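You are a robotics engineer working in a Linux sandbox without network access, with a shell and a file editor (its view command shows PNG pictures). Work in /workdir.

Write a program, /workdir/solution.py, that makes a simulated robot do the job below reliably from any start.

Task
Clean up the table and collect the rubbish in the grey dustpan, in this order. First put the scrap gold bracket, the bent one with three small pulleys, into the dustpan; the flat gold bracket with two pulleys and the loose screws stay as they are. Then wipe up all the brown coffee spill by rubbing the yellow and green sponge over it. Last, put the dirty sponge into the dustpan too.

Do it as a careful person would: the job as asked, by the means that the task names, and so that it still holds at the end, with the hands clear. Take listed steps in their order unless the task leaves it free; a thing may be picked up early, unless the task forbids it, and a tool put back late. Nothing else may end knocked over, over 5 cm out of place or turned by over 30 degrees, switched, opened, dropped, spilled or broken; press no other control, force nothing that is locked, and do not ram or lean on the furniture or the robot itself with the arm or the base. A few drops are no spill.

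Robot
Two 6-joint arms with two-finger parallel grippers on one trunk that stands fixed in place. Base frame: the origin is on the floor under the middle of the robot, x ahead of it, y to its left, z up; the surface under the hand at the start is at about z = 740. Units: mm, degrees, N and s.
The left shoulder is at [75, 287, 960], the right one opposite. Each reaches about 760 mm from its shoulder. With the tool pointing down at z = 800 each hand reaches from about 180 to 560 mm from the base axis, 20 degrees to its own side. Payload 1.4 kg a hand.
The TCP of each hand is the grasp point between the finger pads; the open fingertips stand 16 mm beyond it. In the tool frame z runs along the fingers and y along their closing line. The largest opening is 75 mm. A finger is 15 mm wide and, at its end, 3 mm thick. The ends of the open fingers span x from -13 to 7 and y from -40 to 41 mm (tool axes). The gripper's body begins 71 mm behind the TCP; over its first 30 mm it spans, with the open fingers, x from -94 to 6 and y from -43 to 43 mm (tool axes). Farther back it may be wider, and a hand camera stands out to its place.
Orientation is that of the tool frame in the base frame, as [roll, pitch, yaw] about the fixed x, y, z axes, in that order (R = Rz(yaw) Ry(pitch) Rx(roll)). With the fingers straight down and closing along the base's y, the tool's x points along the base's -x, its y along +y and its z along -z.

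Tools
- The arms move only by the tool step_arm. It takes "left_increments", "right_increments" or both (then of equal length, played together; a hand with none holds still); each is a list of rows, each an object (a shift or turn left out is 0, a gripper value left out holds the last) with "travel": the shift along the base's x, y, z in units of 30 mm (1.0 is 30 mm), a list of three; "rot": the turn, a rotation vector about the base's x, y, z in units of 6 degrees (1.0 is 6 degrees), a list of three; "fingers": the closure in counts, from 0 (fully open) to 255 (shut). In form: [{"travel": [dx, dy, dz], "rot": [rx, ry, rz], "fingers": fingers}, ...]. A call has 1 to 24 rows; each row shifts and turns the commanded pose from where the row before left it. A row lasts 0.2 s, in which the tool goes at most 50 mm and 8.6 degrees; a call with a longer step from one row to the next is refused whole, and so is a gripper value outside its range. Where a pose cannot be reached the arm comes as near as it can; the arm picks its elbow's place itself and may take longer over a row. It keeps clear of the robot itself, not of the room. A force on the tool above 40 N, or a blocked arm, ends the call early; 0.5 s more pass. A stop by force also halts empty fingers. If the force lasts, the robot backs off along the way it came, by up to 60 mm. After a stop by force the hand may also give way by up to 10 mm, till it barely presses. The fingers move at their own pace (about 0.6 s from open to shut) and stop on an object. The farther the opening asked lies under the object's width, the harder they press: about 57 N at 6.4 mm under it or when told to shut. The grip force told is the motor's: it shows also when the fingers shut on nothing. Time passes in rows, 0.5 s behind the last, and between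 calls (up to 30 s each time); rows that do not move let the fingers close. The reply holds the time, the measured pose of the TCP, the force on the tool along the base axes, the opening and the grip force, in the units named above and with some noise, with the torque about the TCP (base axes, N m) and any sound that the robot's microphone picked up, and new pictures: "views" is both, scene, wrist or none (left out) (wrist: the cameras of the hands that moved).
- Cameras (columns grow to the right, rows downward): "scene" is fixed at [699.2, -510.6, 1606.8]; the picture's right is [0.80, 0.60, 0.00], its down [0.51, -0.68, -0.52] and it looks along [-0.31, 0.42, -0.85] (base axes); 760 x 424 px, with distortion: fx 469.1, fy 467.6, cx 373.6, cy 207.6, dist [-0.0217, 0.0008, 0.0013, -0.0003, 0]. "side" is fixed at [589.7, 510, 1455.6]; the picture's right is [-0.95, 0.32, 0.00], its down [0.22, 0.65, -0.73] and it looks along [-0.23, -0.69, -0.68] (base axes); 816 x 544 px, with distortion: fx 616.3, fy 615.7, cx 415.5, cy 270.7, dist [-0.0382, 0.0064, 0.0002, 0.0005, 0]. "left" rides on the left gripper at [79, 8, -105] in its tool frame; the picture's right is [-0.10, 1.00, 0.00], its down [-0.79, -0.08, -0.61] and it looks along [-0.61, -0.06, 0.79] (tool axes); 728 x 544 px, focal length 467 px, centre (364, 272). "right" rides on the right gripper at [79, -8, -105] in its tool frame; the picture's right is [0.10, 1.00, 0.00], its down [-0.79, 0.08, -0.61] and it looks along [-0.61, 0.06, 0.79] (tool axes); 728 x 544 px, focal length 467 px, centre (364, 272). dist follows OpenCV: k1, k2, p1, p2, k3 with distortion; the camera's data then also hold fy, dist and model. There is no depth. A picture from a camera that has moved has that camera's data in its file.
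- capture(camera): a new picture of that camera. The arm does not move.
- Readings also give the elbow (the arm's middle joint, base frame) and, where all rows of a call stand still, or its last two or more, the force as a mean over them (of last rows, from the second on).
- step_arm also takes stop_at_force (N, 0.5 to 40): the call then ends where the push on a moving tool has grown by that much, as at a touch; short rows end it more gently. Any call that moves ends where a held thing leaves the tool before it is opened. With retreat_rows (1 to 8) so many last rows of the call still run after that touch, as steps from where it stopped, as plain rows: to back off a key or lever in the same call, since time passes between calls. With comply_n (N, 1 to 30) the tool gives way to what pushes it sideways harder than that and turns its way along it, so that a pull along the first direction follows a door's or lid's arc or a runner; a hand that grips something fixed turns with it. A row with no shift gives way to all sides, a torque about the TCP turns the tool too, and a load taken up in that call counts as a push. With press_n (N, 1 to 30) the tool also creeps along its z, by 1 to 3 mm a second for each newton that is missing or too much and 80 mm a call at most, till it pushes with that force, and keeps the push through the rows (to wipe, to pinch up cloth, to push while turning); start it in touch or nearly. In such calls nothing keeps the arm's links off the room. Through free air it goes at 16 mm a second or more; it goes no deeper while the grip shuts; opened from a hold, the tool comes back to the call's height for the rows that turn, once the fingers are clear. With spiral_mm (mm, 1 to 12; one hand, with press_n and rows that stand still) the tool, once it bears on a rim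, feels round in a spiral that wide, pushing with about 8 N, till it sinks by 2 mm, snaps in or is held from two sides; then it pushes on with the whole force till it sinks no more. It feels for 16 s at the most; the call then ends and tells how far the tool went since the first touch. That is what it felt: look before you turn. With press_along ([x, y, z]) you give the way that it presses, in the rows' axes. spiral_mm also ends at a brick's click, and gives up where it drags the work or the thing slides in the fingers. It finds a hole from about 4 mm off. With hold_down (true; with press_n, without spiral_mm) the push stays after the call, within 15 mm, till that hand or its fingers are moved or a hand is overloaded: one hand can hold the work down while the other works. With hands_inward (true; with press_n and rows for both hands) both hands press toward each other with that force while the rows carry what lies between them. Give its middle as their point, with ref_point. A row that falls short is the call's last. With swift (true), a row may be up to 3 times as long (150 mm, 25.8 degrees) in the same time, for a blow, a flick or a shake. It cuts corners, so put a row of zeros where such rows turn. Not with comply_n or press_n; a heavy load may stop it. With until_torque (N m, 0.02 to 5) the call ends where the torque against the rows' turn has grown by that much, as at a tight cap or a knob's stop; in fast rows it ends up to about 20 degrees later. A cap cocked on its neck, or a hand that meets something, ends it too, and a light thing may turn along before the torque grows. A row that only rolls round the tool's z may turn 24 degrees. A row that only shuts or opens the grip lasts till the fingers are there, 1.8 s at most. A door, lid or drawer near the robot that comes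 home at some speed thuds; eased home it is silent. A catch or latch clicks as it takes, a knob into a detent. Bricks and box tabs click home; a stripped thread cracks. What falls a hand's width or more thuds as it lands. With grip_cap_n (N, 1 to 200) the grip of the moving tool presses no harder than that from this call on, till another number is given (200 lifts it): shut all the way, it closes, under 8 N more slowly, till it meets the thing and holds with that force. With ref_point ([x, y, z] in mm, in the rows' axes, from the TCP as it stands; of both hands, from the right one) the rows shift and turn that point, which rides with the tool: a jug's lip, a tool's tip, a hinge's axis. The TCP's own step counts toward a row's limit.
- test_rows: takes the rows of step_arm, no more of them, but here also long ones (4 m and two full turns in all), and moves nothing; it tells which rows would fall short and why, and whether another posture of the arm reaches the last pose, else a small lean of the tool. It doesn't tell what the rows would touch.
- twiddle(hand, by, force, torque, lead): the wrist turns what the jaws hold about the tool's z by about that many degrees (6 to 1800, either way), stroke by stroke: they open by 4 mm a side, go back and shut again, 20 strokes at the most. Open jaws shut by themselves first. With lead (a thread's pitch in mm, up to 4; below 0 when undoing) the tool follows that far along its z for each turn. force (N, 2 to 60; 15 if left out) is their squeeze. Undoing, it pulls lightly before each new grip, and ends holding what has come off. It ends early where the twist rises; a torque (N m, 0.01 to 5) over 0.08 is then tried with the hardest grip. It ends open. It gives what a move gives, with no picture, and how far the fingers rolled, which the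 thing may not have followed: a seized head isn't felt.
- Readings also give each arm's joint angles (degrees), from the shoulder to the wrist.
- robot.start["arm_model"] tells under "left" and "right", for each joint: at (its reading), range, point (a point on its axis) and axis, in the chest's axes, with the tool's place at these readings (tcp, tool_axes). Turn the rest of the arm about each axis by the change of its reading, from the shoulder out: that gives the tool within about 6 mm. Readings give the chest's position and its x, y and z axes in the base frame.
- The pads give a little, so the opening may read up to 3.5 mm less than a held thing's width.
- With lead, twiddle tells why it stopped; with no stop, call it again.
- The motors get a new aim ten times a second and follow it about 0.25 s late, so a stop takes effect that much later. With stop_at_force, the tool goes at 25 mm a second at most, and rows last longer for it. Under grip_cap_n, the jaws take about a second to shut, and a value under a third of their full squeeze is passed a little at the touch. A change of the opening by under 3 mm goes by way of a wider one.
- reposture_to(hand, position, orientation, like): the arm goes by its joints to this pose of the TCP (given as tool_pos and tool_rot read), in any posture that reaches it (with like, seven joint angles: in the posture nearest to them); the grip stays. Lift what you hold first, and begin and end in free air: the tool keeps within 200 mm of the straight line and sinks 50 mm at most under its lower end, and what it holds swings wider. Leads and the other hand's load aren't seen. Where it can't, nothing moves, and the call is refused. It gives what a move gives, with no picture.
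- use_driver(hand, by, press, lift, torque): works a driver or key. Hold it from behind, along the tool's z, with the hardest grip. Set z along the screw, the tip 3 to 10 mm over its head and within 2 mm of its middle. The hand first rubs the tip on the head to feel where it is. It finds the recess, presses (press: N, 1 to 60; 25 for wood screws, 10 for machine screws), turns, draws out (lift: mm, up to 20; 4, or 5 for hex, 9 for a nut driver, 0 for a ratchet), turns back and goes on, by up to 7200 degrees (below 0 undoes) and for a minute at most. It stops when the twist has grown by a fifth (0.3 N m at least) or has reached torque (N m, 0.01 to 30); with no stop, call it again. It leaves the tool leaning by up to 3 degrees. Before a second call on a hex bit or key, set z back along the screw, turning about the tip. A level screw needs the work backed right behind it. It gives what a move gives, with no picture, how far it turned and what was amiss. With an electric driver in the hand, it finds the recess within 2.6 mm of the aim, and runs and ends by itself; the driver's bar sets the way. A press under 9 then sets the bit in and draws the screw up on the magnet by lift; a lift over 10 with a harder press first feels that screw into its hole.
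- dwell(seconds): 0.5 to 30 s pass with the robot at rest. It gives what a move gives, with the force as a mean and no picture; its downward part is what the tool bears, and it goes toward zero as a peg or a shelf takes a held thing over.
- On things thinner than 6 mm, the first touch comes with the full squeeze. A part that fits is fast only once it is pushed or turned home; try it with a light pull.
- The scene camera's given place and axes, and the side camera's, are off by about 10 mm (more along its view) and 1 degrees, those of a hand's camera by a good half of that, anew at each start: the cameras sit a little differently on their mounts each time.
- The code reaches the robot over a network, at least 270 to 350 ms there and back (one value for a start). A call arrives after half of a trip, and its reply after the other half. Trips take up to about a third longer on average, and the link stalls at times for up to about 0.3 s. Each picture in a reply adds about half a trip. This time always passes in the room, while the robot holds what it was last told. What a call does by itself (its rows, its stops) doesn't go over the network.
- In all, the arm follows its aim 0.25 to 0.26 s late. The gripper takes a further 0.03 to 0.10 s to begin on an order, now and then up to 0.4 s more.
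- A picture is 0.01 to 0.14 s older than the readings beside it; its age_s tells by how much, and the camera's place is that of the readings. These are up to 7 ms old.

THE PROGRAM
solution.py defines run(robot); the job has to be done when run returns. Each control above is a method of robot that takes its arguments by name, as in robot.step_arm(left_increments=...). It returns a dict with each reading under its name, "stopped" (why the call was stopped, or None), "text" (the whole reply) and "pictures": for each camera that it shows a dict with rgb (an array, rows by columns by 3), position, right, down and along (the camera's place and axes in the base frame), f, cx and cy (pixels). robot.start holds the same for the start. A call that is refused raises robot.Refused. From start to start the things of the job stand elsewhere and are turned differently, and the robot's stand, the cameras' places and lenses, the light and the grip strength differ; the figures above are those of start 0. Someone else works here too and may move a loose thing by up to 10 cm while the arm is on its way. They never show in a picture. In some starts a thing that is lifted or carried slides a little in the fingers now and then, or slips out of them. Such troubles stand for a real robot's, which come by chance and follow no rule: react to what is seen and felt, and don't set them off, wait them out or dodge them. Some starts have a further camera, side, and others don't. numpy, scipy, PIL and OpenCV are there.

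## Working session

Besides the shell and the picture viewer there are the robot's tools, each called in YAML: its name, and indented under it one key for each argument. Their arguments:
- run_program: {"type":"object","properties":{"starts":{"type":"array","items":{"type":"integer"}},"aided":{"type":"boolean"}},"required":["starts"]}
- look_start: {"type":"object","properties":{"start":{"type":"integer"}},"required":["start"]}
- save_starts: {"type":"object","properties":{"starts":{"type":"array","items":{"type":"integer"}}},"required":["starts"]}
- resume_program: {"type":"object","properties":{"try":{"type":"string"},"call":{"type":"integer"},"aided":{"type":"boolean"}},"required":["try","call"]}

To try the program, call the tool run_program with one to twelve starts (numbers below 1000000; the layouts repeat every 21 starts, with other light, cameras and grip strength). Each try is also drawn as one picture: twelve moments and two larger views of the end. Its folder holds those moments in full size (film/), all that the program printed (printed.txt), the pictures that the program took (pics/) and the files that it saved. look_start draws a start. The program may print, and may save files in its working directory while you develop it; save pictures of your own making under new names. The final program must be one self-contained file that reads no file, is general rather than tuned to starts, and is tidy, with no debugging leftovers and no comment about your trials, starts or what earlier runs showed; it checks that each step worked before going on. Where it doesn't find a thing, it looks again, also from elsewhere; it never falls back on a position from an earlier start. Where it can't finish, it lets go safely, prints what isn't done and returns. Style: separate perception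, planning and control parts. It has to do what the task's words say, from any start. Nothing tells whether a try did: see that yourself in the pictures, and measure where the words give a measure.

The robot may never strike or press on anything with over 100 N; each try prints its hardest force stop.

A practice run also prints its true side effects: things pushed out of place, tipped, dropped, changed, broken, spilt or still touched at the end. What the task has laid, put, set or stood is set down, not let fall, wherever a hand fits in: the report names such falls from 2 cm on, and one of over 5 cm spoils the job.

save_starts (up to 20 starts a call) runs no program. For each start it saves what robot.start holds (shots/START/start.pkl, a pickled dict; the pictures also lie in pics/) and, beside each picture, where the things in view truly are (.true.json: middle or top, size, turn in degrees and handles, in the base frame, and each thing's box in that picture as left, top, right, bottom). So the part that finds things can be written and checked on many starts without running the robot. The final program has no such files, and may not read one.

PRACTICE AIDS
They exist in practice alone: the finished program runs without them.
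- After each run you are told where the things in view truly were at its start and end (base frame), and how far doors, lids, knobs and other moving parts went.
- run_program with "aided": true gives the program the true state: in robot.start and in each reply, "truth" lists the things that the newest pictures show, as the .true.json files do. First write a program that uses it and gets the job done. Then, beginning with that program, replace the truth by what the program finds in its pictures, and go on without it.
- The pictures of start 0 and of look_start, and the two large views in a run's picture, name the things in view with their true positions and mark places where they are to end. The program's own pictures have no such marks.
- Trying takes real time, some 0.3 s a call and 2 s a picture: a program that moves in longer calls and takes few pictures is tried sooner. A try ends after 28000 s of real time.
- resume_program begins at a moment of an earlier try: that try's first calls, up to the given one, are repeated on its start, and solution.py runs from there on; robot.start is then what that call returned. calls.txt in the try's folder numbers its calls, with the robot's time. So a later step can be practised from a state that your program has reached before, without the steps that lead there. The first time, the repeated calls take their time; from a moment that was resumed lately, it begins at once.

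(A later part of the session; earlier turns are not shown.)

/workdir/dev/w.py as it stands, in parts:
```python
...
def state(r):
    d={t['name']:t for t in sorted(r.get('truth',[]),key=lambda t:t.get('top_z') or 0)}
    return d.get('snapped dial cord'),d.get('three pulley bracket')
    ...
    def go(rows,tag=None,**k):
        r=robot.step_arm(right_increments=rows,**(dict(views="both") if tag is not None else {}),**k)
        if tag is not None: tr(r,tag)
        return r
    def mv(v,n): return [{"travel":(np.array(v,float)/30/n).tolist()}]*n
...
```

```bash
cd /workdir/dev; sed -n 331,625p p3.py; cat dbg.py; cat mk.sh nt.sh tr.sh bs.sh
```

```text
    # ---- Picking up and setting down

    def best_grasp(self, arm, kind, thing, plan_uses):
        grasps = plan_grasps(arm.reach, kind, thing, self.terrain(without=kind), self.failed_grasps)
        return choose_grasp(grasps, lambda grasp: plan_uses(arm, grasp))

    def examine(self, arm, kind, place, lenience=0.0):
        """Looks closely at a thing and at what lies round it."""
        for _ in range(3):
            view = self.look_at(arm, place)
            thing = nearest(self.recognise(kind, view, lenience), place)
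            if thing is None:
                return None
            if thing.whole and apart(thing.centre, place) < 45:
                break
            place = thing.centre
        self.map_clutter(view, thing)
        self.things[kind] = thing
        check(kind.name, thing, "examine", view)  #D
        return thing

    def locate(self, kind, arm=None):
        """Finds a thing and measures it with the given hand's camera, or with the nearer hand's."""
        for rough in self.search(lambda view: self.recognise(kind, view, lenience=3.0)):
            check(kind.name, rough, "rough")  #D
            looker = arm or self.arm_near(rough.centre)
            thing = self.examine(looker, kind, rough.centre)
            if thing:
                return looker, thing
        raise Trouble(f"the {kind.name} was not found")

    def resight(self, arm, grasp, doubt):
        """Moves a grasp to where its thing now appears; the hand's height is in doubt by that much."""
        view, last = arm.look(), grasp.thing
        if not self.pan.holds(last.centre):
            view.hide(self.pan.parts_before(last.centre, view.origin), 2)
            if view.share_in_sight(last) < 0.45:
                check(grasp.kind.name, last, "blind", view)  #D
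                return grasp
        seen = nearest(grasp.kind.find(view, last), last.centre)
        check(grasp.kind.name, seen, "servo", view)  #D
        offset = seen.centre - last.centre if seen else np.full(3, np.inf)
        if np.linalg.norm(offset) > 30 or abs(offset[2]) > 6 * doubt or abs(skew(seen.yaw, last.yaw)) > 15:
            raise Trouble(f"the {grasp.kind.name} is no longer where it was seen")
        # Its apparent size tells its distance, which is weighed against the hand's height.
        ray = (seen.centre - view.origin) / np.linalg.norm(seen.centre - view.origin)
        offset -= ray * offset[2] * ray[2] / (ray[2] ** 2 + (doubt / RANGE_DOUBT) ** 2)
        arm.eye.sag += offset[2]
        note("offset", offset, skew(seen.yaw, last.yaw))  #D
        return grasp.moved(last.centre + offset, last.yaw + skew(seen.yaw, last.yaw))

    def straddle(self, arm, grasp):
        """Sets the open fingertips on the bench on both sides of a thing; gives the thing."""
        kind, hover = grasp.kind, grasp.thing.size[2] + HOVER_CLEARANCE
        self.send(arm, grasp.pose.drawn_back(hover + 22), grasp.grip.opening)
        lead = -kind.tip_height * UP if kind.tip_height else -SKID * grasp.pose.rotation[:, 2] * LEVEL
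        for attempt in range(4):
            arm.follow([grasp.pose.drawn_back(hover)], stride=12.0)
            grasp = self.resight(arm, grasp, doubt=7.0)
            height = arm.lower(grasp.pose.shifted(lead), grasp.pose.rotation[:, 2])
            note("touch", height, arm.eye.sag)  #D
            if height + arm.eye.sag > 17:
                raise Trouble(f"the fingers met something on their way down to the {kind.name}")
            arm.eye.sag += height
            grasp = self.resight(arm, grasp, doubt=1.2)
            miss = (grasp.pose.position - arm.pose.position) * LEVEL
            note("miss", miss @ turn("Z", grasp.thing.yaw))  #D
            along = miss - arm.pose.centring_shift(arm.pose.position + miss)
            if np.linalg.norm(along) < grasp.grip.tolerance + attempt / 2:
                return grasp.thing
            lead = lead + miss / 2
            arm.withdraw()
        raise Trouble(f"the fingers could not be set beside the {kind.name}")

    def pick_up(self, arm, grasp):
        show_grasp(self, arm, grasp)  #D
        kind, thing = grasp.kind, self.straddle(arm, grasp)
        if kind.tip_height:
            arm.rise(kind.tip_height)
        else:
            arm.pinch(grasp.grip.opening)
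        arm.set_fingers(grasp.squeezed)
        centre = thing.centre - arm.pose.centring_shift(thing.centre)
        arm.grasp = replace(grasp, pose=arm.pose, thing=replace(thing, centre=centre))
        if not arm.feels_load():
            arm.let_go()
            raise Trouble(f"the fingers missed the {kind.name}")
        self.things.pop(kind, None)
        arm.withdraw()
        self.check_load(arm)

    def check_load(self, arm):
        if not arm.sees_load():
            name = arm.grasp.kind.name
            if arm.feels_load():
                self.put_back(arm)
            else:
                arm.let_go()
            raise Trouble(f"the {name} is not in the hand")

    def carry(self, arm, plan_uses):
        """Brings the held thing over the best place for it."""
        spots = plan_uses(arm, arm.grasp)
        if not spots:
            self.put_back(arm)
            raise Trouble("no free place is within reach")
        show_grasp(self, arm, spots[0])  #D
        self.send(arm, spots[0].pose)
        self.check_load(arm)
        return spots[0]

    def set_down(self, arm, spot):
        height = arm.lower(spot.pose, -UP)
        note("set down", height)  #D
        if height > 25:
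            raise Trouble(f"the {spot.kind.name} met something on its way down")
        self.things[spot.kind] = spot.thing
        arm.rise(3.0)
        arm.let_go()

    def put_back(self, arm):
        self.send(arm, arm.grasp.pose)
        self.set_down(arm, arm.grasp)

    # ---- What can be done with a grasp

    def spots_in_pan(self, arm, grasp):
        places = pan_places(self.pan, grasp.kind)
        return plan_set_downs(arm.reach, grasp, places, self.terrain(without=grasp.kind))

    def spots_to_pass_on(self, arm, grasp):
        """Free, dry places between the arms, where the other hand can take the thing."""
        terrain = self.terrain(without=grasp.kind)
        wet = BENCH.filled(self.spill.outline) & (len(self.spill.dirt) > 0)
        places = free_places(self.terrain(without=grasp.kind, avoided=wet), self.spill.centre)
        spots = [replace(spot, cost=spot.cost + taking.cost)
                 for spot in plan_set_downs(arm.reach, grasp, places, terrain)
                 for taking in plan_grasps(self.other(arm).reach, spot.kind, spot.thing, terrain)[:1]]
        return sorted(spots, key=lambda spot: spot.cost)

    def spots_aside(self, arm, grasp):
        """Places that leave the other hand room to look at the spill."""
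        place = self.spill.centre + [0, np.copysign(240, arm.shoulder[1]), 0]
        return plan_set_downs(arm.reach, grasp, place[None], self.terrain())

    def wipes(self, arm, grasp):
        gap = HANDLE_GAPS[min(self.wiping_passes, len(HANDLE_GAPS) - 1)]
        ground = self.terrain(without=SPONGE, with_handle=False)
        return plan_wipes(arm.reach, grasp, self.spill, self.pan, gap, ground)

    def take(self, kind, plan_uses):
        """Gets a thing into a hand that can make the given use of it, by way of the bench if need be."""
        holder = next((arm for arm in self.arms if arm.grasp), None)
        for _ in range(3):
            if holder and plan_uses(holder, holder.grasp):
                return holder
            if holder:
                self.set_down(holder, self.carry(holder, self.spots_to_pass_on))
            looker, thing = self.locate(kind, holder and self.other(holder))
            self.pan_is_in_place()
            for uses in (plan_uses, self.spots_to_pass_on):
                options = [(arm, self.best_grasp(arm, kind, thing, uses)) for arm in self.arms]
                options = [(arm, grasp) for arm, grasp in options if grasp]
                if options:
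                    break
            else:
                raise Trouble(f"the {kind.name} is out of reach")
            holder, grasp = min(options, key=lambda pair: pair[1].cost)
            if holder is not looker:
                thing = self.examine(holder, kind, thing.centre) or thing
                grasp = self.best_grasp(holder, kind, thing, uses) or grasp
            try:
                self.pick_up(holder, grasp)
            except Trouble:
                self.failed_grasps.append(grasp)
                raise
        raise Trouble(f"no way was found to hold the {kind.name}")

    # ---- The steps of the job

    def lies_in_pan(self, kind):
        self.pan_is_in_place()
        place = self.things[kind].centre
        thing = self.examine(self.arm_near(place), kind, place, lenience=5.0)
        return thing is not None and self.pan.holds(thing.centre)

    def put_in_pan(self, kind):
        arm = self.take(kind, self.spots_in_pan)
        spot = self.carry(arm, self.spots_in_pan)
        if not self.pan_is_in_place():
            spot = self.carry(arm, self.spots_in_pan)
        self.set_down(arm, spot)
        if not self.lies_in_pan(kind):
            raise Trouble(f"the {kind.name} is not seen in the dustpan")

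    def rub(self, arm, wipe, rounds=3):
        """Rubs from stroke end to stroke end, aiming beyond each by what the hand fell short of it."""
        self.send(arm, wipe.entry)
        self.check_load(arm)
        height = arm.lower(wipe.entry, -UP)
        note("rub touch", height)  #D
        if abs(height) > 14:
            self.put_back(arm)
            raise Trouble("the sponge has shifted in the fingers")
        ends, press = wipe.stroke_ends, (height - WIPE_DEPTH) * UP
        leads = np.tile(press, (len(ends.position), 1))
        try:
            for index in list(range(len(leads))) * rounds:
                arm.follow([ends[index].shifted(leads[index])], stride=20.0)
                leads[index] += 0.9 * (ends[index].position - arm.pose.position) * LEVEL
                leads[index, :2] = leads[index, :2].clip(-28, 28)
                note("stroke", index, arm.pose.position - ends[index].position)  #D
        finally:
            arm.follow([wipe.entry.shifted(height * UP)], stride=20.0)
        arm.withdraw()

    def stains(self, arm):
        """What a hand's camera still finds of the spill, from more sides if some of it is hidden."""
        found = []
        for aside in (0.0, 0.35, -0.35):
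            view = arm.eye.view(self.shoot(arm, self.spill.centre, 260, aside))
            view.hide(self.pan.parts(margin=4) + self.other(arm).parts(), 2)
            stains, in_sight = find_stains(view, self.spill)
            show_stains(view, self.spill, stains, in_sight)  #D
            found.append(stains[::1 + len(stains) // 300])
            if in_sight > 0.97:
                break
        return np.vstack(found)

    def wipe(self):
        arm = self.take(SPONGE, self.wipes)
        wipe = self.wipes(arm, arm.grasp)[0]
        note("wipe", wipe.cost, "entry", wipe.entry.position, wipe.stroke_ends.position[:, :2].ravel(), arm.reach.posture(wipe.entry))  #D
        self.rub(arm, wipe)
        self.wiping_passes += 1
        self.carry(arm, self.spots_aside)
        self.pan_is_in_place()
        self.spill.dirt = self.stains(self.other(arm))
        if len(self.spill.dirt):
            stained = BENCH.filled(flat_hull(self.spill.dirt))
            self.clutter &= ~grown(stained, 6 * self.wiping_passes)
            raise Trouble("some coffee is left on the table")

    def recover(self):
        """Frees the hands after trouble; what is still held stays held."""
        for arm in self.arms:
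            if arm.grasp and not arm.feels_load():
                lifted = arm.pose.position[2] > arm.grasp.pose.position[2] + 15
                if not (lifted and arm.sees_load()):
                    arm.let_go()
            arm.withdraw()
            if not arm.grasp:
                arm.eye.sag = 0.0

    def persist(self, step):
        """Tries a step until it works; gives the last trouble if it never does."""
        trouble = None
        for _ in range(ATTEMPTS):
            try:
                if trouble:
                    self.recover()
                step()
                return None
            except SETBACKS as setback:
                trouble = setback
                if not isinstance(setback, Trouble): traceback.print_exc()  #D
                print("TROUBLE", trouble); note("TROUBLE", trouble)  #D
        return trouble

    def clear_hands(self):
        for arm in self.arms:
            if arm.grasp:
                self.put_back(arm)
            self.rest(arm)

    def run(self):
        steps = [("survey the bench", self.survey),
                 ("put the bent bracket into the dustpan", lambda: self.put_in_pan(BRACKET)),
                 ("wipe up the coffee", self.wipe),
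                 ("put the sponge into the dustpan", lambda: self.put_in_pan(SPONGE))]
        for index, (_, step) in enumerate(steps):
            trouble = self.persist(step)
            if trouble:
                print(f"Not done: {'; '.join(name for name, _ in steps[index:])} ({trouble}).")
                break
        else:
            print("Done: the bracket and the sponge lie in the dustpan and the coffee is wiped up.")
        final_look(self)  #D
        trouble = self.persist(self.clear_hands)
        if trouble:
            print(f"Not done: clear the hands ({trouble}).")


def run(robot):
    Cleanup(robot).run()


import os, pickle, time, traceback
np.set_printoptions(precision=1, suppress=True, linewidth=250)
_TR = open('trace.txt', 'w'); _TRUTH = {}; _N = [0, 0]; _LOG = []
_NAMES = {'bracket': 'three pulley bracket', 'sponge': 'sponge', 'pan': 'dustpan'}
def note(*a):
    print('#', *[round(float(x), 2) if isinstance(x, (float, np.floating)) else x for x in a], file=_TR, flush=True)
def trace(arm, rows, options):
    r = arm.reply; s, w = arm.command.way_to(arm.reading)
    extra = [l for l in r['text'].split('\n') if not l.startswith(('t:', 'left_', 'right_', 'chest', 'truth')) and 'allow a turn' not in l]
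    print(_N[1], arm.side[0], 't', r['t'], 'n', len(rows), 'p', arm.reading.position, 'e', s, w, 'f', arm.read('ft_force'), 'w', arm.opening, arm.read('grip_force'), 'sl %.0f' % arm.reach.slack(arm.command), r['stopped'] or '', ' | '.join(extra)[:300], file=_TR, flush=True)
def _save(tag, im):
    _N[0] += 1; cv2.imwrite('d%03d_%s.jpg' % (_N[0], tag), np.ascontiguousarray(im[..., ::-1]))
_vi = View.__init__
def _init(self, picture, *a, **k):
    _vi(self, picture, *a, **k); self.rgb = np.asarray(picture['rgb'], np.uint8)
View.__init__ = _init
def _yaw(t):
    if 'yaw' in t: return t['yaw']
    if 'corners' not in t: return 0
    k = np.array(t['corners'], float); e = max([k[1] - k[0], k[2] - k[1]], key=lambda v: np.hypot(*v[:2])); return np.degrees(np.arctan2(e[1], e[0]))
def check(name, thing, tag='', view=None, arm=None):
    t = _TRUTH.get(_NAMES[name]); e = ''
    if t and thing is not None:
        c = thing.origin if name == 'pan' else thing.centre
        e = ('err', c - t['centre'], 'yaw', round(float(skew(thing.yaw, _yaw(t)))))
    if t and arm: e = ('in hand', arm.pose.to_tool(np.array(t['centre'])), 'thought', arm.grasp.pose.to_tool(arm.grasp.thing.centre))
    note('check', name, tag, thing and (getattr(thing, 'centre', getattr(thing, 'origin', 0)), round(float(thing.yaw)), np.array(getattr(thing, 'size', 0)), bool(getattr(thing, 'whole', 1))), *e)
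    if view is not None:
        im = view.rgb.copy(); im[cv2.morphologyEx(view.visible, cv2.MORPH_GRADIENT, disc(1)) > 0] = (0, 90, 255)
        if thing is not None and thing.shape:
            for q in thing.parts(): cv2.polylines(im, [cv2.convexHull(np.int32(view.project(q)))], True, (255, 0, 0))
        elif thing is not None:
            for k in (0, 1): cv2.polylines(im, [np.int32(view.project(thing.points()[np.array([0, 2, 6, 4]) + k]))], True, (255, 0, 0))
        _save(name + '_' + tag.split()[0], im)
def show_grasp(job, arm, g):
    note('plan', arm.side, g.kind.name, 'open', g.grip.opening, 'cost', g.cost, 'at', g.pose.position, 'posture', arm.reach.posture(g.pose), 'zxy', Rotation.from_matrix(g.pose.rotation @ FINGERS_DOWN).as_euler('ZXY', degrees=True), 'thing yaw', g.thing.yaw, 'slack', arm.reach.slack(g.pose))
    H = job.terrain(without=g.kind).heights; im = cv2.resize(np.dstack([np.uint8(255 - H * 3.5)] * 3), None, fx=2, fy=2)
    for P, col in ((g.pose.to_base(hand_points(g.grip.opening)), None), (g.thing.points(5), (0, 160, 0))):
        for p in P[np.argsort(-P[:, 2])]:
            u = (p[:2] - BENCH.low) / BENCH.cell * 2; h = int(np.clip((p[2] - TABLE_Z) * 4, 0, 255))
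            cv2.circle(im, (int(u[1]), int(u[0])), 1, col or (255 - h, 0, h), -1)
    _save('plan', im[::-1, ::-1])
def show_stains(view, spill, stains, share):
    note('stains', len(stains), share); im = view.rgb.copy()
    cv2.polylines(im, [np.int32(view.project(spill.centre + (spill.outline - spill.centre) * 1.3))], True, (0, 0, 255))
    for u in np.int32(view.project(stains[::7])): cv2.circle(im, tuple(map(int, u)), 0, (255, 0, 0))
    _save('stains', im)
def _safe(f):
    def g(*a, **k):
        try: f(*a, **k)
        except Exception as e: print('hook', f.__name__, repr(e))
    return g
trace, check, show_grasp, show_stains = map(_safe, (trace, check, show_grasp, show_stains))
class _Robot:
    def __init__(s, r): s.r = r; s.start = r.start; s.Refused = r.Refused; s._t(r.start)
    def _t(s, o):
        for t in o.get('truth') or []: _TRUTH[t['name']] = t
        if 'left_width' in o: s.last = o
        if o.get('pictures'): _LOG.append((_N[1], {k: v for k, v in {**s.last, **o}.items() if k != 'text'}))
        _N[1] += 1
        return o
    def step_arm(s, **k): return s._t(s.r.step_arm(**k))
    def reposture_to(s, **k): note('resync'); return s._t(s.r.reposture_to(**k))
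    def capture(s, **k): return s._t(s.r.capture(**k))
ATTEMPTS = 6
def final_look(job):
    try:
        arm = job.arms[0 if job.arms[1].grasp else 1]; view = arm.eye.view(job.shoot(arm, job.spill.centre, 260)); view.hide(job.pan.parts(), 8)
        st, share = find_stains(view, job.spill); note('final stains', len(st), share); _save('final', view.rgb)
        if len(st): print('FINAL STAINS', len(st))
    except Exception as e: print('final look', repr(e))
_run = run
def run(robot):
    try: _run(_Robot(robot))
    except Exception: traceback.print_exc(file=_TR); raise
    finally:
        _TR.flush()
        for _, o in _LOG: o['pictures'] = {n: dict(c, rgb=cv2.imencode('.png', np.asarray(c['rgb']))[1]) for n, c in o['pictures'].items()}
        pickle.dump(_LOG, open('log.pkl', 'wb'))
#!/bin/bash
cd /workdir/dev; printf '%s\n' "$@" | OMP_NUM_THREADS=1 xargs -P2 -I{} sh -c 'python mock.py {} 2>&1 | uniq | cut -c1-150 | sed "s/Done: the bracket.*/DONE/" | tr "\n" "|" > /tmp/mk_{}.txt; echo >> /tmp/mk_{}.txt'; for a in "$@"; do cat /tmp/mk_$a.txt; done
rm -rf /tmp/mock*
#!/bin/bash
# nt.sh RUN [pattern] : notes with call numbers
sed 's/array(//g; s/)//g; s/  */ /g; s/\[ /[/g; s/ \]/]/g; s/\.\([], ]\)/\1/g; s/,//g' /workdir/runs/$1/trace.txt | awk '$1!="#"{n=$1} $1=="#"{$1=n; print}' | grep -v ' pan \[\| resync\| tips\| mount\| stroke ' | grep -E "${2:-.}" | sed 's/check //; s/\[94 64 32\] //' | cut -c1-${3:-150}
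#!/bin/bash
# tr.sh RUN from to : call lines
sed 's/ hand out of reach, approached as far as the arm can/ OOR/; s/array(//g; s/  */ /g; s/\[ /[/g; s/ \]/]/g' /workdir/runs/$1/trace.txt | awk -v a=$2 -v b=$3 '$1!="#"{n=$1} n>=a && n<=b' | grep -v '^# pan\|^# resync' | cut -c1-${4:-170}
#!/bin/bash
for r in $(cd /workdir/runs; ls -d $1); do echo == $r; /workdir/dev/nt.sh $r "${2:-plan|touch|held|TROUBLE|set down|miss|offset}" 230 | sed 's/ at \[[^]]*\]//; s/(\[.*True//; s/(\[.*False//; s/the right arm was stopped: stopped in//; s/; the commanded.*//; s/ thing yaw [-0-9.]*//; s/ None//; s/bracket //' | tr '\n' '|'; echo; done
```

```bash
cd /workdir/dev; ls /workdir/runs | tail -20; cat z.py; ls /workdir/runs/049_start85/pics | head -60; python z.py 3 049_start85/pics/052_right.png:364:300:150 049_start85/pics/057_right.png:364:300:150 049_start85/pics/075_right.png:364:300:150 049_start82/pics/067_right.png:364:300:150 049_start82/pics/074_right.png:364:300:150 049_start82/pics/092_right.png:364:300:150
```

```text
045_start66
045_start70
045_start73
045_start75
045_start76
045_start77
045_start79
045_start81
045_start83
046_start76
047_start76
048_start76
049_start76
049_start78
049_start80
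049_start82
049_start84
049_start85
049_start88
049_start92
import sys,cv2,numpy as np
out=[]
for a in sys.argv[2:]:
    f,x,y,r=a.split(':'); x,y,r=int(x),int(y),int(r)
    im=cv2.imread('/workdir/runs/'+f); im=cv2.copyMakeBorder(im,r,r,r,r,cv2.BORDER_CONSTANT)
    out.append(cv2.resize(im[y:y+2*r,x:x+2*r],(520,520),interpolation=cv2.INTER_CUBIC))
n=int(sys.argv[1])
while len(out)%n: out.append(out[0]*0)
cv2.imwrite('pics/a.png',np.vstack([np.hstack(out[i:i+n]) for i in range(0,len(out),n)]))
000_left.json
000_left.png
000_right.json
000_right.png
000_scene.json
000_scene.png
000_side.json
000_side.png
001_side.json
001_side.png
002_side.json
002_side.png
006_left.json
006_left.png
008_left.json
008_left.png
011_left.json
011_left.png
013_left.json
013_left.png
018_right.json
018_right.png
021_right.json
021_right.png
023_right.json
023_right.png
026_right.json
026_right.png
029_side.json
029_side.png
030_scene.json
030_scene.png
031_side.json
031_side.png
032_scene.json
032_scene.png
033_side.json
033_side.png
036_right.json
036_right.png
037_side.json
037_side.png
041_right.json
041_right.png
052_right.json
052_right.png
057_right.json
057_right.png
060_right.json
060_right.png
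061_side.json
061_side.png
075_right.json
075_right.png
080_right.json
080_right.png
083_right.json
083_right.png
086_right.json
086_right.png
```

View /workdir/dev/pics/a.png

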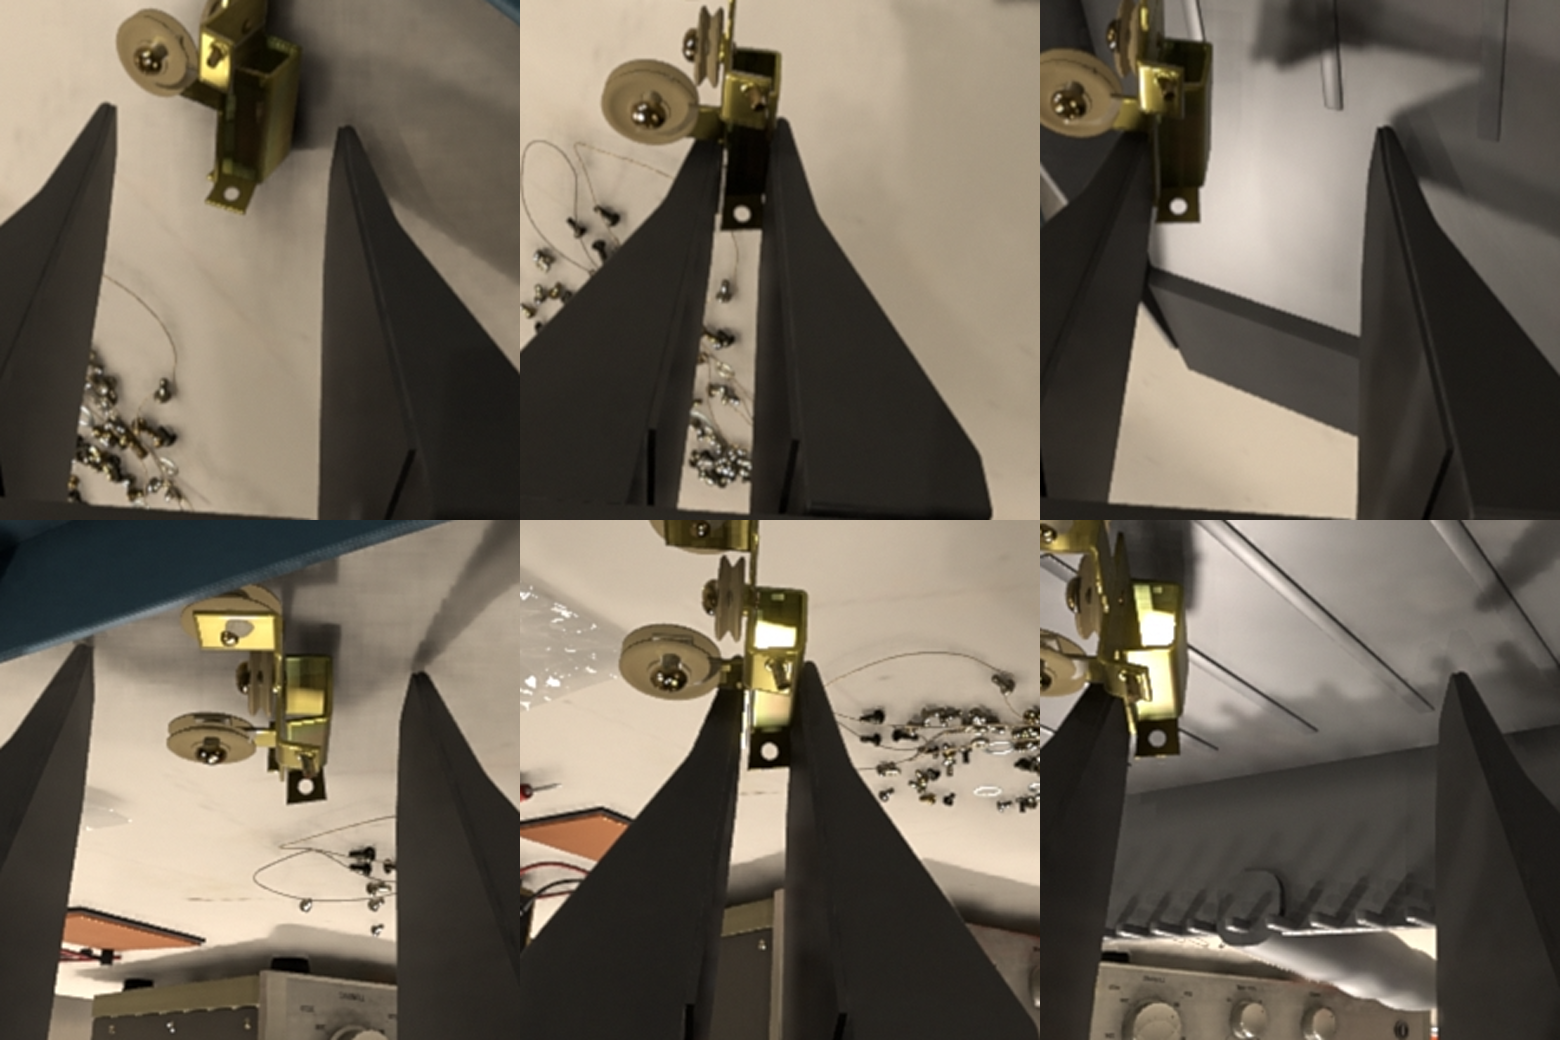

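```bash
cd /workdir/dev; ./tr.sh 049_start85 50 58 200; echo; ./tr.sh 049_start82 65 75 200; cat w.py; cat body.txt; cat mw.sh
```

```text
50 r t 86.0 n 2 p [485.5 -290. 795.1] e [1.5 3.2 6.4] [0.4 -0.3 0.1] f [-0.1 1. 1.8] w 8.7 37.1 sl 136 
51 r t 87.2 n 2 p [482.9 -291.1 780.2] e [0.9 2.6 4.5] [0.3 -0. -0.1] f [0.2 -0.4 2.] w 8.7 36.0 sl 135 
52 r t 88.5 n 2 p [482.7 -290.8 772.6] e [0.9 2.7 5.] [0.3 -0. 0.] f [-0.5 0.7 1.7] w 8.7 36.6 sl 136 
53 r t 89.5 n 1 p [483.2 -291. 765.3] e [1.5 2.6 3.7] [0.3 -0. -0.1] f [-1.9 -0.7 2.6] w 8.7 36.3 sl 136 
54 r t 90.5 n 1 p [483.7 -290.7 760.] e [2. 2.9 4.4] [0.3 -0. -0.1] f [-2.7 0.1 2.9] w 8.7 36.5 sl 136 
55 r t 91.5 n 1 p [486.1 -290.5 758.1] e [4.4 3.1 8.5] [0.4 -0.8 -0.1] f [-1. 0.1 3.3] w 8.7 36.8 sl 136 
56 r t 92.5 n 1 p [489.7 -290.7 757.6] e [8. 2.9 14.] [0.2 -1.7 -0.1] f [-2.5 0.1 7.2] w 8.7 37.0 sl 136 
57 r t 93.6 n 1 p [490. -291. 758.1] e [8.3 2.6 7.7] [0.3 -1.8 -0.2] f [-1. 0.9 0.3] w 8.7 36.1 sl 136 
# set down 1.73
58 r t 94.6 n 1 p [483.6 -291.7 758.9] e [1.9 1.9 -2.3] [0.1 -0.2 -0.2] f [4.9 0.5 -3.5] w 8.7 36.4 sl 136 

65 r t 107.1 n 1 p [339.5 -264.5 785.7] e [1.3 -0.8 1.7] [-0.2 -0.2 -0.] f [0.7 -0.7 1.7] w 8.8 22.0 sl 61 
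66 r t 108.1 n 1 p [339.7 -264.7 779.4] e [1.4 -0.8 1.4] [-0.2 -0.3 -0.1] f [-2.5 0.4 2.7] w 8.8 22.5 sl 61 
67 r t 109.2 n 1 p [340.4 -264.3 777.] e [2.1 -0.4 5.] [-0.1 -0.4 -0.1] f [-0.8 -0.4 5.4] w 8.8 22.3 sl 61 
68 r t 110.2 n 1 p [341.4 -264.4 774.9] e [3.1 -0.5 8.9] [0. -0.4 -0.3] f [-2.5 -0.4 11.2] w 8.8 22.6 sl 61 
69 r t 111.3 n 1 p [342.8 -264. 772.3] e [4.5 -0.1 12.3] [0.3 -0.6 -0.6] f [-4. -0.6 19.6] w 8.8 22.1 sl 61 
70 r t 112.3 n 1 p [343.2 -263.8 773.5] e [4.9 0.1 5.7] [0.3 -0.7 -0.6] f [-0.7 0.9 7.5] w 8.8 22.4 sl 61 
# set down 0.95
71 r t 113.4 n 1 p [340.5 -264.1 774.6] e [2.2 -0.2 -1.7] [0.1 -0.2 -0.1] f [3.1 0. -4.1] w 8.8 21.9 sl 61 
72 r t 114.4 n 1 p [337.8 -264.2 777.3] e [-0.5 -0.3 -3.] [0.1 0.3 -0.1] f [3.3 0.8 -2.1] w 8.8 21.7 sl 61 
73 r t 116.3 n 4 p [337.7 -264.2 778.1] e [-0.6 -0.3 -2.2] [-0. 0.4 -0.1] f [1. -1. -2.6] w 55.8 0.0 sl 61 
74 r t 117.3 n 1 p [337.6 -264.2 778.1] e [-0.7 -0.3 -2.2] [-0. 0.4 -0.1] f [3.3 -0.3 -2.1] w 55.8 0.1 sl 61 
75 r t 118.6 n 1 p [335.1 -264.6 784.1] e [-3.2 -0.7 -4.1] [-0.1 0.5 -0.1] f [1.3 0.2 -3.2] w 55.8 0.0 sl 61 
import numpy as np
def state(r):
    d={t['name']:t for t in sorted(r.get('truth',[]),key=lambda t:t.get('top_z') or 0)}
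    return d.get('snapped dial cord'),d.get('three pulley bracket')
def tr(r,tag=''):
    c,b=state(r)
    print(tag,[int(x) for x in r['right_tool_pos']],r['right_width'],(r['stopped'] or '')[:50],*[([int(x) for x in t['centre']],t.get('top_z')) for t in (c,b) if t])
def run(robot):
    def go(rows,tag=None,**k):
        r=robot.step_arm(right_increments=rows,**(dict(views="both") if tag is not None else {}),**k)
        if tag is not None: tr(r,tag)
        return r
    def mv(v,n): return [{"travel":(np.array(v,float)/30/n).tolist()}]*n
    def rot(v,n): return [{"rot":(np.array(v,float)/6/n).tolist()}]*n
    away=np.array([-0.1,-1.0,0]); up=np.array([0,0,1.0]); side=np.cross(up,away)
    def attached(tag):
        c,b=state(go(mv(55*up,5)+[{}],tag+' up'))
        if c and c['top_z']<755: return False
        go(mv(-55*up,5)+[{}])
        return True
    #BODY
    from scipy.spatial.transform import Rotation
    def stuck(tag):
        c,b=state(go([{}],tag))
        return not (b and b['centre'][2]<762)
    z=Rotation.from_euler('xyz',robot.start['right_tool_rot'],degrees=True).as_matrix()[:,2]
    go(mv(15*up,2))
    for i in range(6):
        go(rot(12*z,1)+(rot(-24*z,1)+rot(24*z,1))*4+rot(-12*z,1)+[{}],swift=True)
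        if not stuck('twist'): return
    for i in range(6):
        go(rot(12*up,1)+(rot(-24*up,1)+rot(24*up,1))*4+rot(-12*up,1)+[{}],swift=True)
        if not stuck('twist up'): return
python - <<'P'
open('/workdir/solution.py','w').write(open('/workdir/dev/w.py').read().replace('    #BODY\n',open('/workdir/dev/body.txt').read()))
P
```

```bash
cd /workdir/dev; for r in /workdir/runs/049* /workdir/runs/045*; do b=$(basename $r); echo "$b $(grep -m1 'plan right bracket\|plan left bracket' $r/trace.txt | sed 's/array(//g; s/  */ /g' | sed 's/ at \[[^]]*\]//' | cut -c1-130) $(grep -m1 'bracket held' $r/trace.txt | cut -c1-50)"; done
```

```text
049_start76 # plan right bracket open 40.0 cost 15.81 posture [20.1 21.4 7.7 57.8] zxy [ 77.1 -14. -18. ] thing yaw 77.1 slack 27.68 # check bracket held 0.27 w 10.4 None
049_start78 # plan right bracket open 56.0 cost 11.22 posture [15.5 18.4 8. 22.6] zxy [ 39.4 0. -20. ] thing yaw 219.41 slack 38.41 # check bracket held 0.27 w 26.8 None
049_start80 # plan right bracket open 56.0 cost 26.05 posture [14.5 26.1 -1.4 15.5] zxy [ 27.9 -8. -25. ] thing yaw -8.1 slack 33.92 # check bracket held 0.31 w 23.2 None
049_start82 # plan right bracket open 56.0 cost 12.08 posture [ 9.1 19.7 23.1 47.6] zxy [ 60.8 0. -30. ] thing yaw 60.81 slack 38.82 # check bracket held 0.29 w 8.7 None
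049_start84 # plan right bracket open 40.0 cost 35.26 posture [ 11.8 34.2 -8. -101.5] zxy [-92.1 35. 0. ] thing yaw -92.14 slack 30.84 # check bracket held 0.27 w 10.5 None
049_start85 # plan right bracket open 40.0 cost 25.05 posture [13.1 27.4 8.4 94.6] zxy [108.3 -28. -6. ] thing yaw 108.27 slack 29.01 # check bracket held 0.25 w 8.7 None
049_start88 # plan right bracket open 40.0 cost 31.01 posture [14.2 35.1 9.5 65.8] zxy [ 77. -28. -24.] thing yaw 76.96 slack 31.42 # check bracket held 0.24 w 8.5 None
049_start92 # plan right bracket open 56.0 cost 50.9 posture [ 20.6 42.6 -22.5 -44.7] zxy [-26.4 16. -45. ] thing yaw -62.37 slack 29.51 # check bracket held 0.32 w 28.7 None
045_start66 # plan right bracket open 40.0 cost 29.14 posture [11. 24. -0.6 -1.3] zxy [ 9.6 0. -24. ] thing yaw 189.6 slack 33.85 # check bracket held 0.12 w 10.9 None
045_start70 # plan right bracket open 40.0 cost 7.37 posture [23.5 7. -0.1 89.2] zxy [112.7 -7. 0. ] thing yaw 112.74 slack 30.62 # check bracket held 0.27 w 10.6 None
045_start73 # plan right bracket open 56.0 cost 23.72 posture [ 11.9 35.8 -19.3 -24.6] zxy [-19. 0. -40.] thing yaw 136.96 slack 34.41 # check bracket held 0.29 w 27.0 None
045_start75 # plan right bracket open 56.0 cost 23.36 posture [18.4 28.7 22.3 48.5] zxy [ 70.1 -8. -35. ] thing yaw -97.9 slack 27.64 # check bracket held 0.23 w 26.1 None
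045_start76 # plan right bracket open 40.0 cost 16.01 posture [20.5 21.4 7.7 57.7] zxy [ 77.5 -14. -18. ] thing yaw 77.51 slack 27.18 # check bracket held 0.28 w 9.7 None
045_start77 # plan right bracket open 40.0 cost 10.22 posture [ 6.2 13.6 -3.3 -103.5] zxy [-97.8 14. 0. ] thing yaw -97.76 slack 37.38 # check bracket held 0.29 w 10.6 None
045_start79 # plan right bracket open 56.0 cost 15.19 posture [14.6 24.9 1.9 4.1] zxy [ 19.2 0. -25. ] thing yaw 19.17 slack 26.8 # check bracket held 0.38 w 24.2 None
045_start81 # plan right bracket open 56.0 cost 40.9 posture [ 14.6 43.2 -16. -27.6] zxy [-16. 8. -45.] thing yaw -52.05 slack 23.25 # check bracket held 0.28 w 29.2 None
045_start83 # plan right bracket open 56.0 cost 25.89 posture [12.3 35.8 0.4 14.3] zxy [ 24.2 -8. -35. ] thing yaw 12.23 slack 31.96 # check bracket held 0.27 w 26.7 None
```

```bash
cd /workdir/dev; ./tr.sh 049_start85 38 47 170; grep -n . /workdir/runs/049_start85/calls.txt | sed -n 36,48p | cut -c1-150; for r in 049_start82 049_start88 049_start76 049_start84 045_start76 045_start70 045_start77 045_start66; do echo == $r; grep -B4 -m1 'bracket held' /workdir/runs/$r/trace.txt | grep -v '^#' | sed 's/ p .* f / f /; s/  */ /g'; done
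```

```text
38 r t 67.5 n 1 p [649.4 -176.5 763.5] e [-0.5 -0.3 4.1] [-0.1 -0.1 0.1] f [-8.4 -2.5 1.1] w 40.0 0.1 sl 34 
39 r t 68.5 n 1 p [653.6 -174.5 762.4] e [1. -0. 9.] [-0. -0.4 0.] f [-14.3 -3. 6.1] w 40.0 0.1 sl 31 
40 r t 69.5 n 1 p [657.7 -172.8 762.3] e [2.7 0.2 14.9] [-0. -0.7 -0.1] f [-11.7 -3.4 3.7] w 40.0 0.5 sl 28 
41 r t 70.5 n 1 p [657.7 -172.9 763.] e [2.7 0.1 7.7] [-0. -0.7 -0.1] f [-5.4 -3. 3.] w 40.0 0.1 sl 28 
# touch 5.04 -5.31
42 r t 71.5 n 1 p [657.7 -172.9 762.9] e [2.7 0.1 7.6] [-0. -0.7 -0.1] f [-5. -0.7 3.1] w 40.0 0.0 sl 28 
# check bracket servo ([679. , -199.2, 754.7]), 109, [56. , 33.5, 27.]), True)
# offset [-2.2 -0.5 0.3] -0.62
# miss [1.6 2.2 0.]
43 r t 74.4 n 8 p [660.6 -171.6 757.7] e [5.6 1.4 12.] [0.2 -1.3 -0.1] f [-2.4 -1.3 1.6] w 12.1 0.0 sl 28 
44 r t 76.0 n 4 p [660.3 -171.3 757.3] e [5.3 1.7 11.6] [0.2 -1.2 -0.1] f [-3.6 -2.2 1.9] w 8.8 36.6 sl 28 
45 r t 78.4 n 8 p [650.9 -174. 802.7] e [-4.1 -1. -14.5] [-0.4 1.6 -0.2] f [-0.9 -0.1 -2.5] w 8.7 36.0 sl 22 
46 r t 79.5 n 1 p [650.9 -174. 802.7] e [-4.1 -1. -14.5] [-0.4 1.6 -0.2] f [0. 0. -2.7] w 8.7 36.3 sl 22 
# check bracket held 0.25 w 8.7 None
# plan right bracket open 40.0 cost 12.84 at [485.4 -304.6 760.2] posture [7.5 29.5 -3.7 73.3] zxy [78.3 -29.2 -5.8] thing yaw 78.94 slack 127.97
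47 r t 83.0 n 12 p [480.7 -287.3 799.1] e [-1.9 3.5 -3.9] [0.1 1.3 0.5] f [3.7 0.8 -2.8] w 8.7 36.5 sl 137 
36:36 66.3 s step_arm
37:37 67.5 s step_arm
38:38 68.5 s step_arm
39:39 69.5 s step_arm
40:40 70.5 s step_arm
41:41 71.5 s step_arm
42:42 74.4 s step_arm
43:43 76.0 s step_arm
44:44 78.4 s step_arm
45:45 79.5 s step_arm
46:46 83.0 s step_arm
47:47 84.0 s step_arm
48:48 84.5 s capture
== 049_start82
57 r t 93.7 n 4 f [2.4 0.5 0.2] w 14.1 20.4 sl 50 
58 r t 95.9 n 7 f [ 6.8 0.9 -3.4] w 8.7 20.5 sl 42 
59 r t 97.5 n 1 f [-0.5 0.3 -1.9] w 8.7 23.1 sl 42 
== 049_start88
44 r t 74.9 n 8 f [-4. -0.7 4.2] w 12.8 3.9 sl 40 
45 r t 76.5 n 4 f [-3.3 -1.2 3.9] w 8.5 26.2 sl 40 
46 r t 79.0 n 8 f [ 7.3 1.4 -3.7] w 8.5 26.1 sl 35 
47 r t 80.1 n 1 f [ 0.7 -0.3 -2.1] w 8.5 26.0 sl 35 
== 049_start76
43 r t 77.1 n 8 f [3.8 0.8 2.9] w 11.2 18.6 sl 38 
44 r t 78.8 n 4 f [-2.3 -0.8 2.6] w 10.5 23.2 sl 38 
45 r t 81.3 n 8 f [-3.8 -1.6 -2.9] w 10.4 21.9 sl 28 
46 r t 82.5 n 1 f [-0.9 -1. -2.7] w 10.4 22.4 sl 28 
== 049_start84
43 r t 76.5 n 8 f [3.4 0.1 1.3] w 15.7 4.0 sl 6 
44 r t 78.6 n 4 f [-4.1 -0.8 2.2] w 10.6 28.9 sl 6 
45 r t 81.0 n 8 f [ 1.2 0.1 -3.1] w 10.5 28.4 sl 3 
46 r t 82.0 n 1 f [ 0.7 0.8 -2.6] w 10.5 28.3 sl 3 
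== 045_start76
55 r t 95.7 n 8 f [-3.8 -1.9 2.2] w 10.4 16.4 sl 34 
56 r t 97.4 n 4 f [3.8 0.8 3.1] w 10.1 27.6 sl 34 
57 r t 99.9 n 8 f [ 4.4 0.7 -2. ] w 9.8 26.3 sl 26 
58 r t 101.0 n 1 f [ 0.8 0.8 -2.3] w 9.7 26.7 sl 26 
== 045_start70
44 r t 79.3 n 8 f [-10.4 -2.9 5.2] w 10.4 39.1 sl 47 
45 r t 81.3 n 4 f [-5.8 -1.5 3.3] w 10.6 20.4 sl 47 
46 r t 83.8 n 8 f [-2.4 -0.4 -2.9] w 10.6 23.1 sl 37 
47 r t 84.9 n 1 f [-0.9 0.6 -2.6] w 10.6 22.3 sl 37 
== 045_start77
44 r t 83.2 n 8 f [-1.5 0.3 1.6] w 11.0 7.4 sl 35 
45 r t 85.2 n 4 f [2. 0.3 2.6] w 10.6 22.1 sl 35 
46 r t 87.7 n 8 f [-2.4 0.2 -4.1] w 10.6 22.1 sl 35 
47 r t 88.8 n 1 f [-0.2 0.2 -3.2] w 10.6 22.5 sl 35 
== 045_start66
55 r t 91.4 n 8 f [-5.2 -1. 1.4] w 11.4 6.4 sl 46 
56 r t 93.0 n 4 f [-7. -0.7 2.6] w 10.9 23.7 sl 46 
57 r t 95.3 n 8 f [-1.7 -0.8 -2.6] w 10.9 24.5 sl 36 
58 r t 96.3 n 1 f [-0.4 -0.1 -1.5] w 10.9 24.2 sl 36 
```

```bash
cd /workdir/dev; cat > body.txt <<'P'
    for cap in (6,8,10,13,16,20,25):
        r=go([{"fingers":255},{},{},{},{},{}],grip_cap_n=cap); w0,f0=r['right_width'],r['right_grip_force']
        r=go(mv(40*up,4)+[{}]*5); w1=r['right_width']
        go(mv(-34*up,6))
        go([{"fingers":119},{},{},{}])
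        r=go(mv(34*up,4)+[{}],f'cap {cap} w {w0} {f0} {w1}')
        c,b=state(r)
        if b['centre'][2]>765: return
        go(mv(-40*up,6))
P
sh mw.sh
```

```text
(no output)
```

resume_program:
  try: "049_start85"
  call: 42
  aided: true

```text
start 85: the program ran to its end; ended at 85 s after 5 calls; force stops 0; side effects: pulley bracket corner is still touched; dust sponge was laid on the spill, not wiped over it; picture: runs/050_start85/film.png
truly, at the start (base frame, mm): three pulley bracket middle [673.0, -182.0, 753.0], turned 127.0 degrees; dustpan middle [424.0, -361.0, 772.0], turned 92.0 degrees; sponge middle [360.0, 229.0, 756.0]; 12.2 mm crowned washer middle [607.0, 52.0, 743.0], turned -19.0 degrees; dial cord pulley middle [620.0, 122.0, 749.0], turned to -0.0 degrees (shut 0.0, open 360.0); 13 mm flat washer middle [623.0, 29.0, 740.0], turned -39.0 degrees; snapped dial cord middle [647.0, -46.0, 751.0]; split washer middle [629.0, -16.0, 740.0], turned -28.0 degrees; two pulley bracket middle [630.0, 110.0, 746.0], turned -90.0 degrees
truly, at the end (base frame, mm): three pulley bracket middle [677.0, -178.0, 777.0], turned 123.0 degrees; dustpan middle [424.0, -361.0, 772.0], turned 92.0 degrees; sponge middle [360.0, 229.0, 756.0]; dial cord pulley middle [681.0, -183.0, 772.0], turned to 0.4 degrees (shut 0.0, open 360.0); dial cord pulley middle [683.0, -177.0, 784.0], turned to -0.2 degrees (shut 0.0, open 360.0); dial cord pulley middle [690.0, -197.0, 772.0], turned to 0.2 degrees (shut 0.0, open 360.0); 6 mm pan head screw middle [646.0, -59.0, 742.0], turned -158.0 degrees; bagged pot washer middle [772.0, -172.0, 741.0], turned -90.0 degrees; snapped dial cord middle [647.0, -46.0, 751.0]; snapped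 dial cord middle [700.0, -48.0, 748.0]; 5 mm pan head screw middle [660.0, -39.0, 742.0], turned 15.0 degrees; 5 mm pan head screw middle [636.0, -37.0, 742.0], turned -81.0 degrees; 6 mm pan head screw middle [639.0, -32.0, 742.0], turned -65.0 degrees; 5 mm pan head screw middle [658.0, -31.0, 742.0], turned -19.0 degrees; 5 mm pan head screw middle [644.0, -29.0, 742.0], turned 14.0 degrees; dial cord spring middle [664.0, -27.0, 742.0], turned -19.0 degrees
truly, parts that move: dial cord pulley turns from 0 (shut) to 360 (open) degrees: -0 at the start, -0 to -0 on the way, -0 at the end; dial cord pulley turns from 0 (shut) to 360 (open) degrees: -0 at the start, -0 to -0 on the way, -0 at the end; dial cord pulley turns from 0 (shut) to 360 (open) degrees: -0 at the start, -0 to -0 on the way, -0 at the end; dial cord pulley turns from 0 (shut) to 360 (open) degrees: -0 at the start, -0 to -0 on the way, -0 at the end; parts scale tare button slides from 0 (shut) to 2 (open) mm: -0 at the start, -0 to -0 on the way, -0 at the end; dial cord pulley turns from 0 (shut) to 360 (open) degrees: 0 at the start, 0 to 0 on the way, 0 at the end; dial cord pulley turns from 0 (shut) to 360 (open) degrees: -0.3 at the start, -0.3 to -0.3 on the way, -0.3 at the end; dial cord pulley turns from 0 (shut) to 360 (open) degrees: 0.3 at the start, 0.3 to 0.3 on the way, 0.3 at the end
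cap 6 w 9.4 6.0 9.4 [650, -173, 770] 40.1  ([647, -46, 751], 768.0) ([677, -178, 777], None)
```

```bash
cd /workdir/dev; ls ../runs/050_start85/pics; for r in 049_start76 049_start84 049_start88 045_start70 045_start77 045_start76; do n=$(grep -B1 -m1 'bracket held' ../runs/$r/trace.txt | head -1 | cut -d' ' -f1); echo $r $n $(ls ../runs/$r/*held* | head -1); done; python z.py 3 049_start85/pics/041_right.png:340:230:70 049_start85/pics/057_right.png:340:240:70 049_start85/pics/075_right.png:290:240:70 049_start82/pics/067_right.png:370:265:70 049_start82/pics/074_right.png:350:255:70 049_start82/pics/092_right.png:270:250:70
```

```text
061_right.json
061_right.png
061_scene.json
061_scene.png
049_start76 46 ../runs/049_start76/d005_bracket_held.jpg
049_start84 46 ../runs/049_start84/d005_bracket_held.jpg
049_start88 47 ../runs/049_start88/d005_bracket_held.jpg
045_start70 47 ../runs/045_start70/d005_bracket_held.jpg
045_start77 47 ../runs/045_start77/d005_bracket_held.jpg
045_start76 58 ../runs/045_start76/d007_bracket_held.jpg
```

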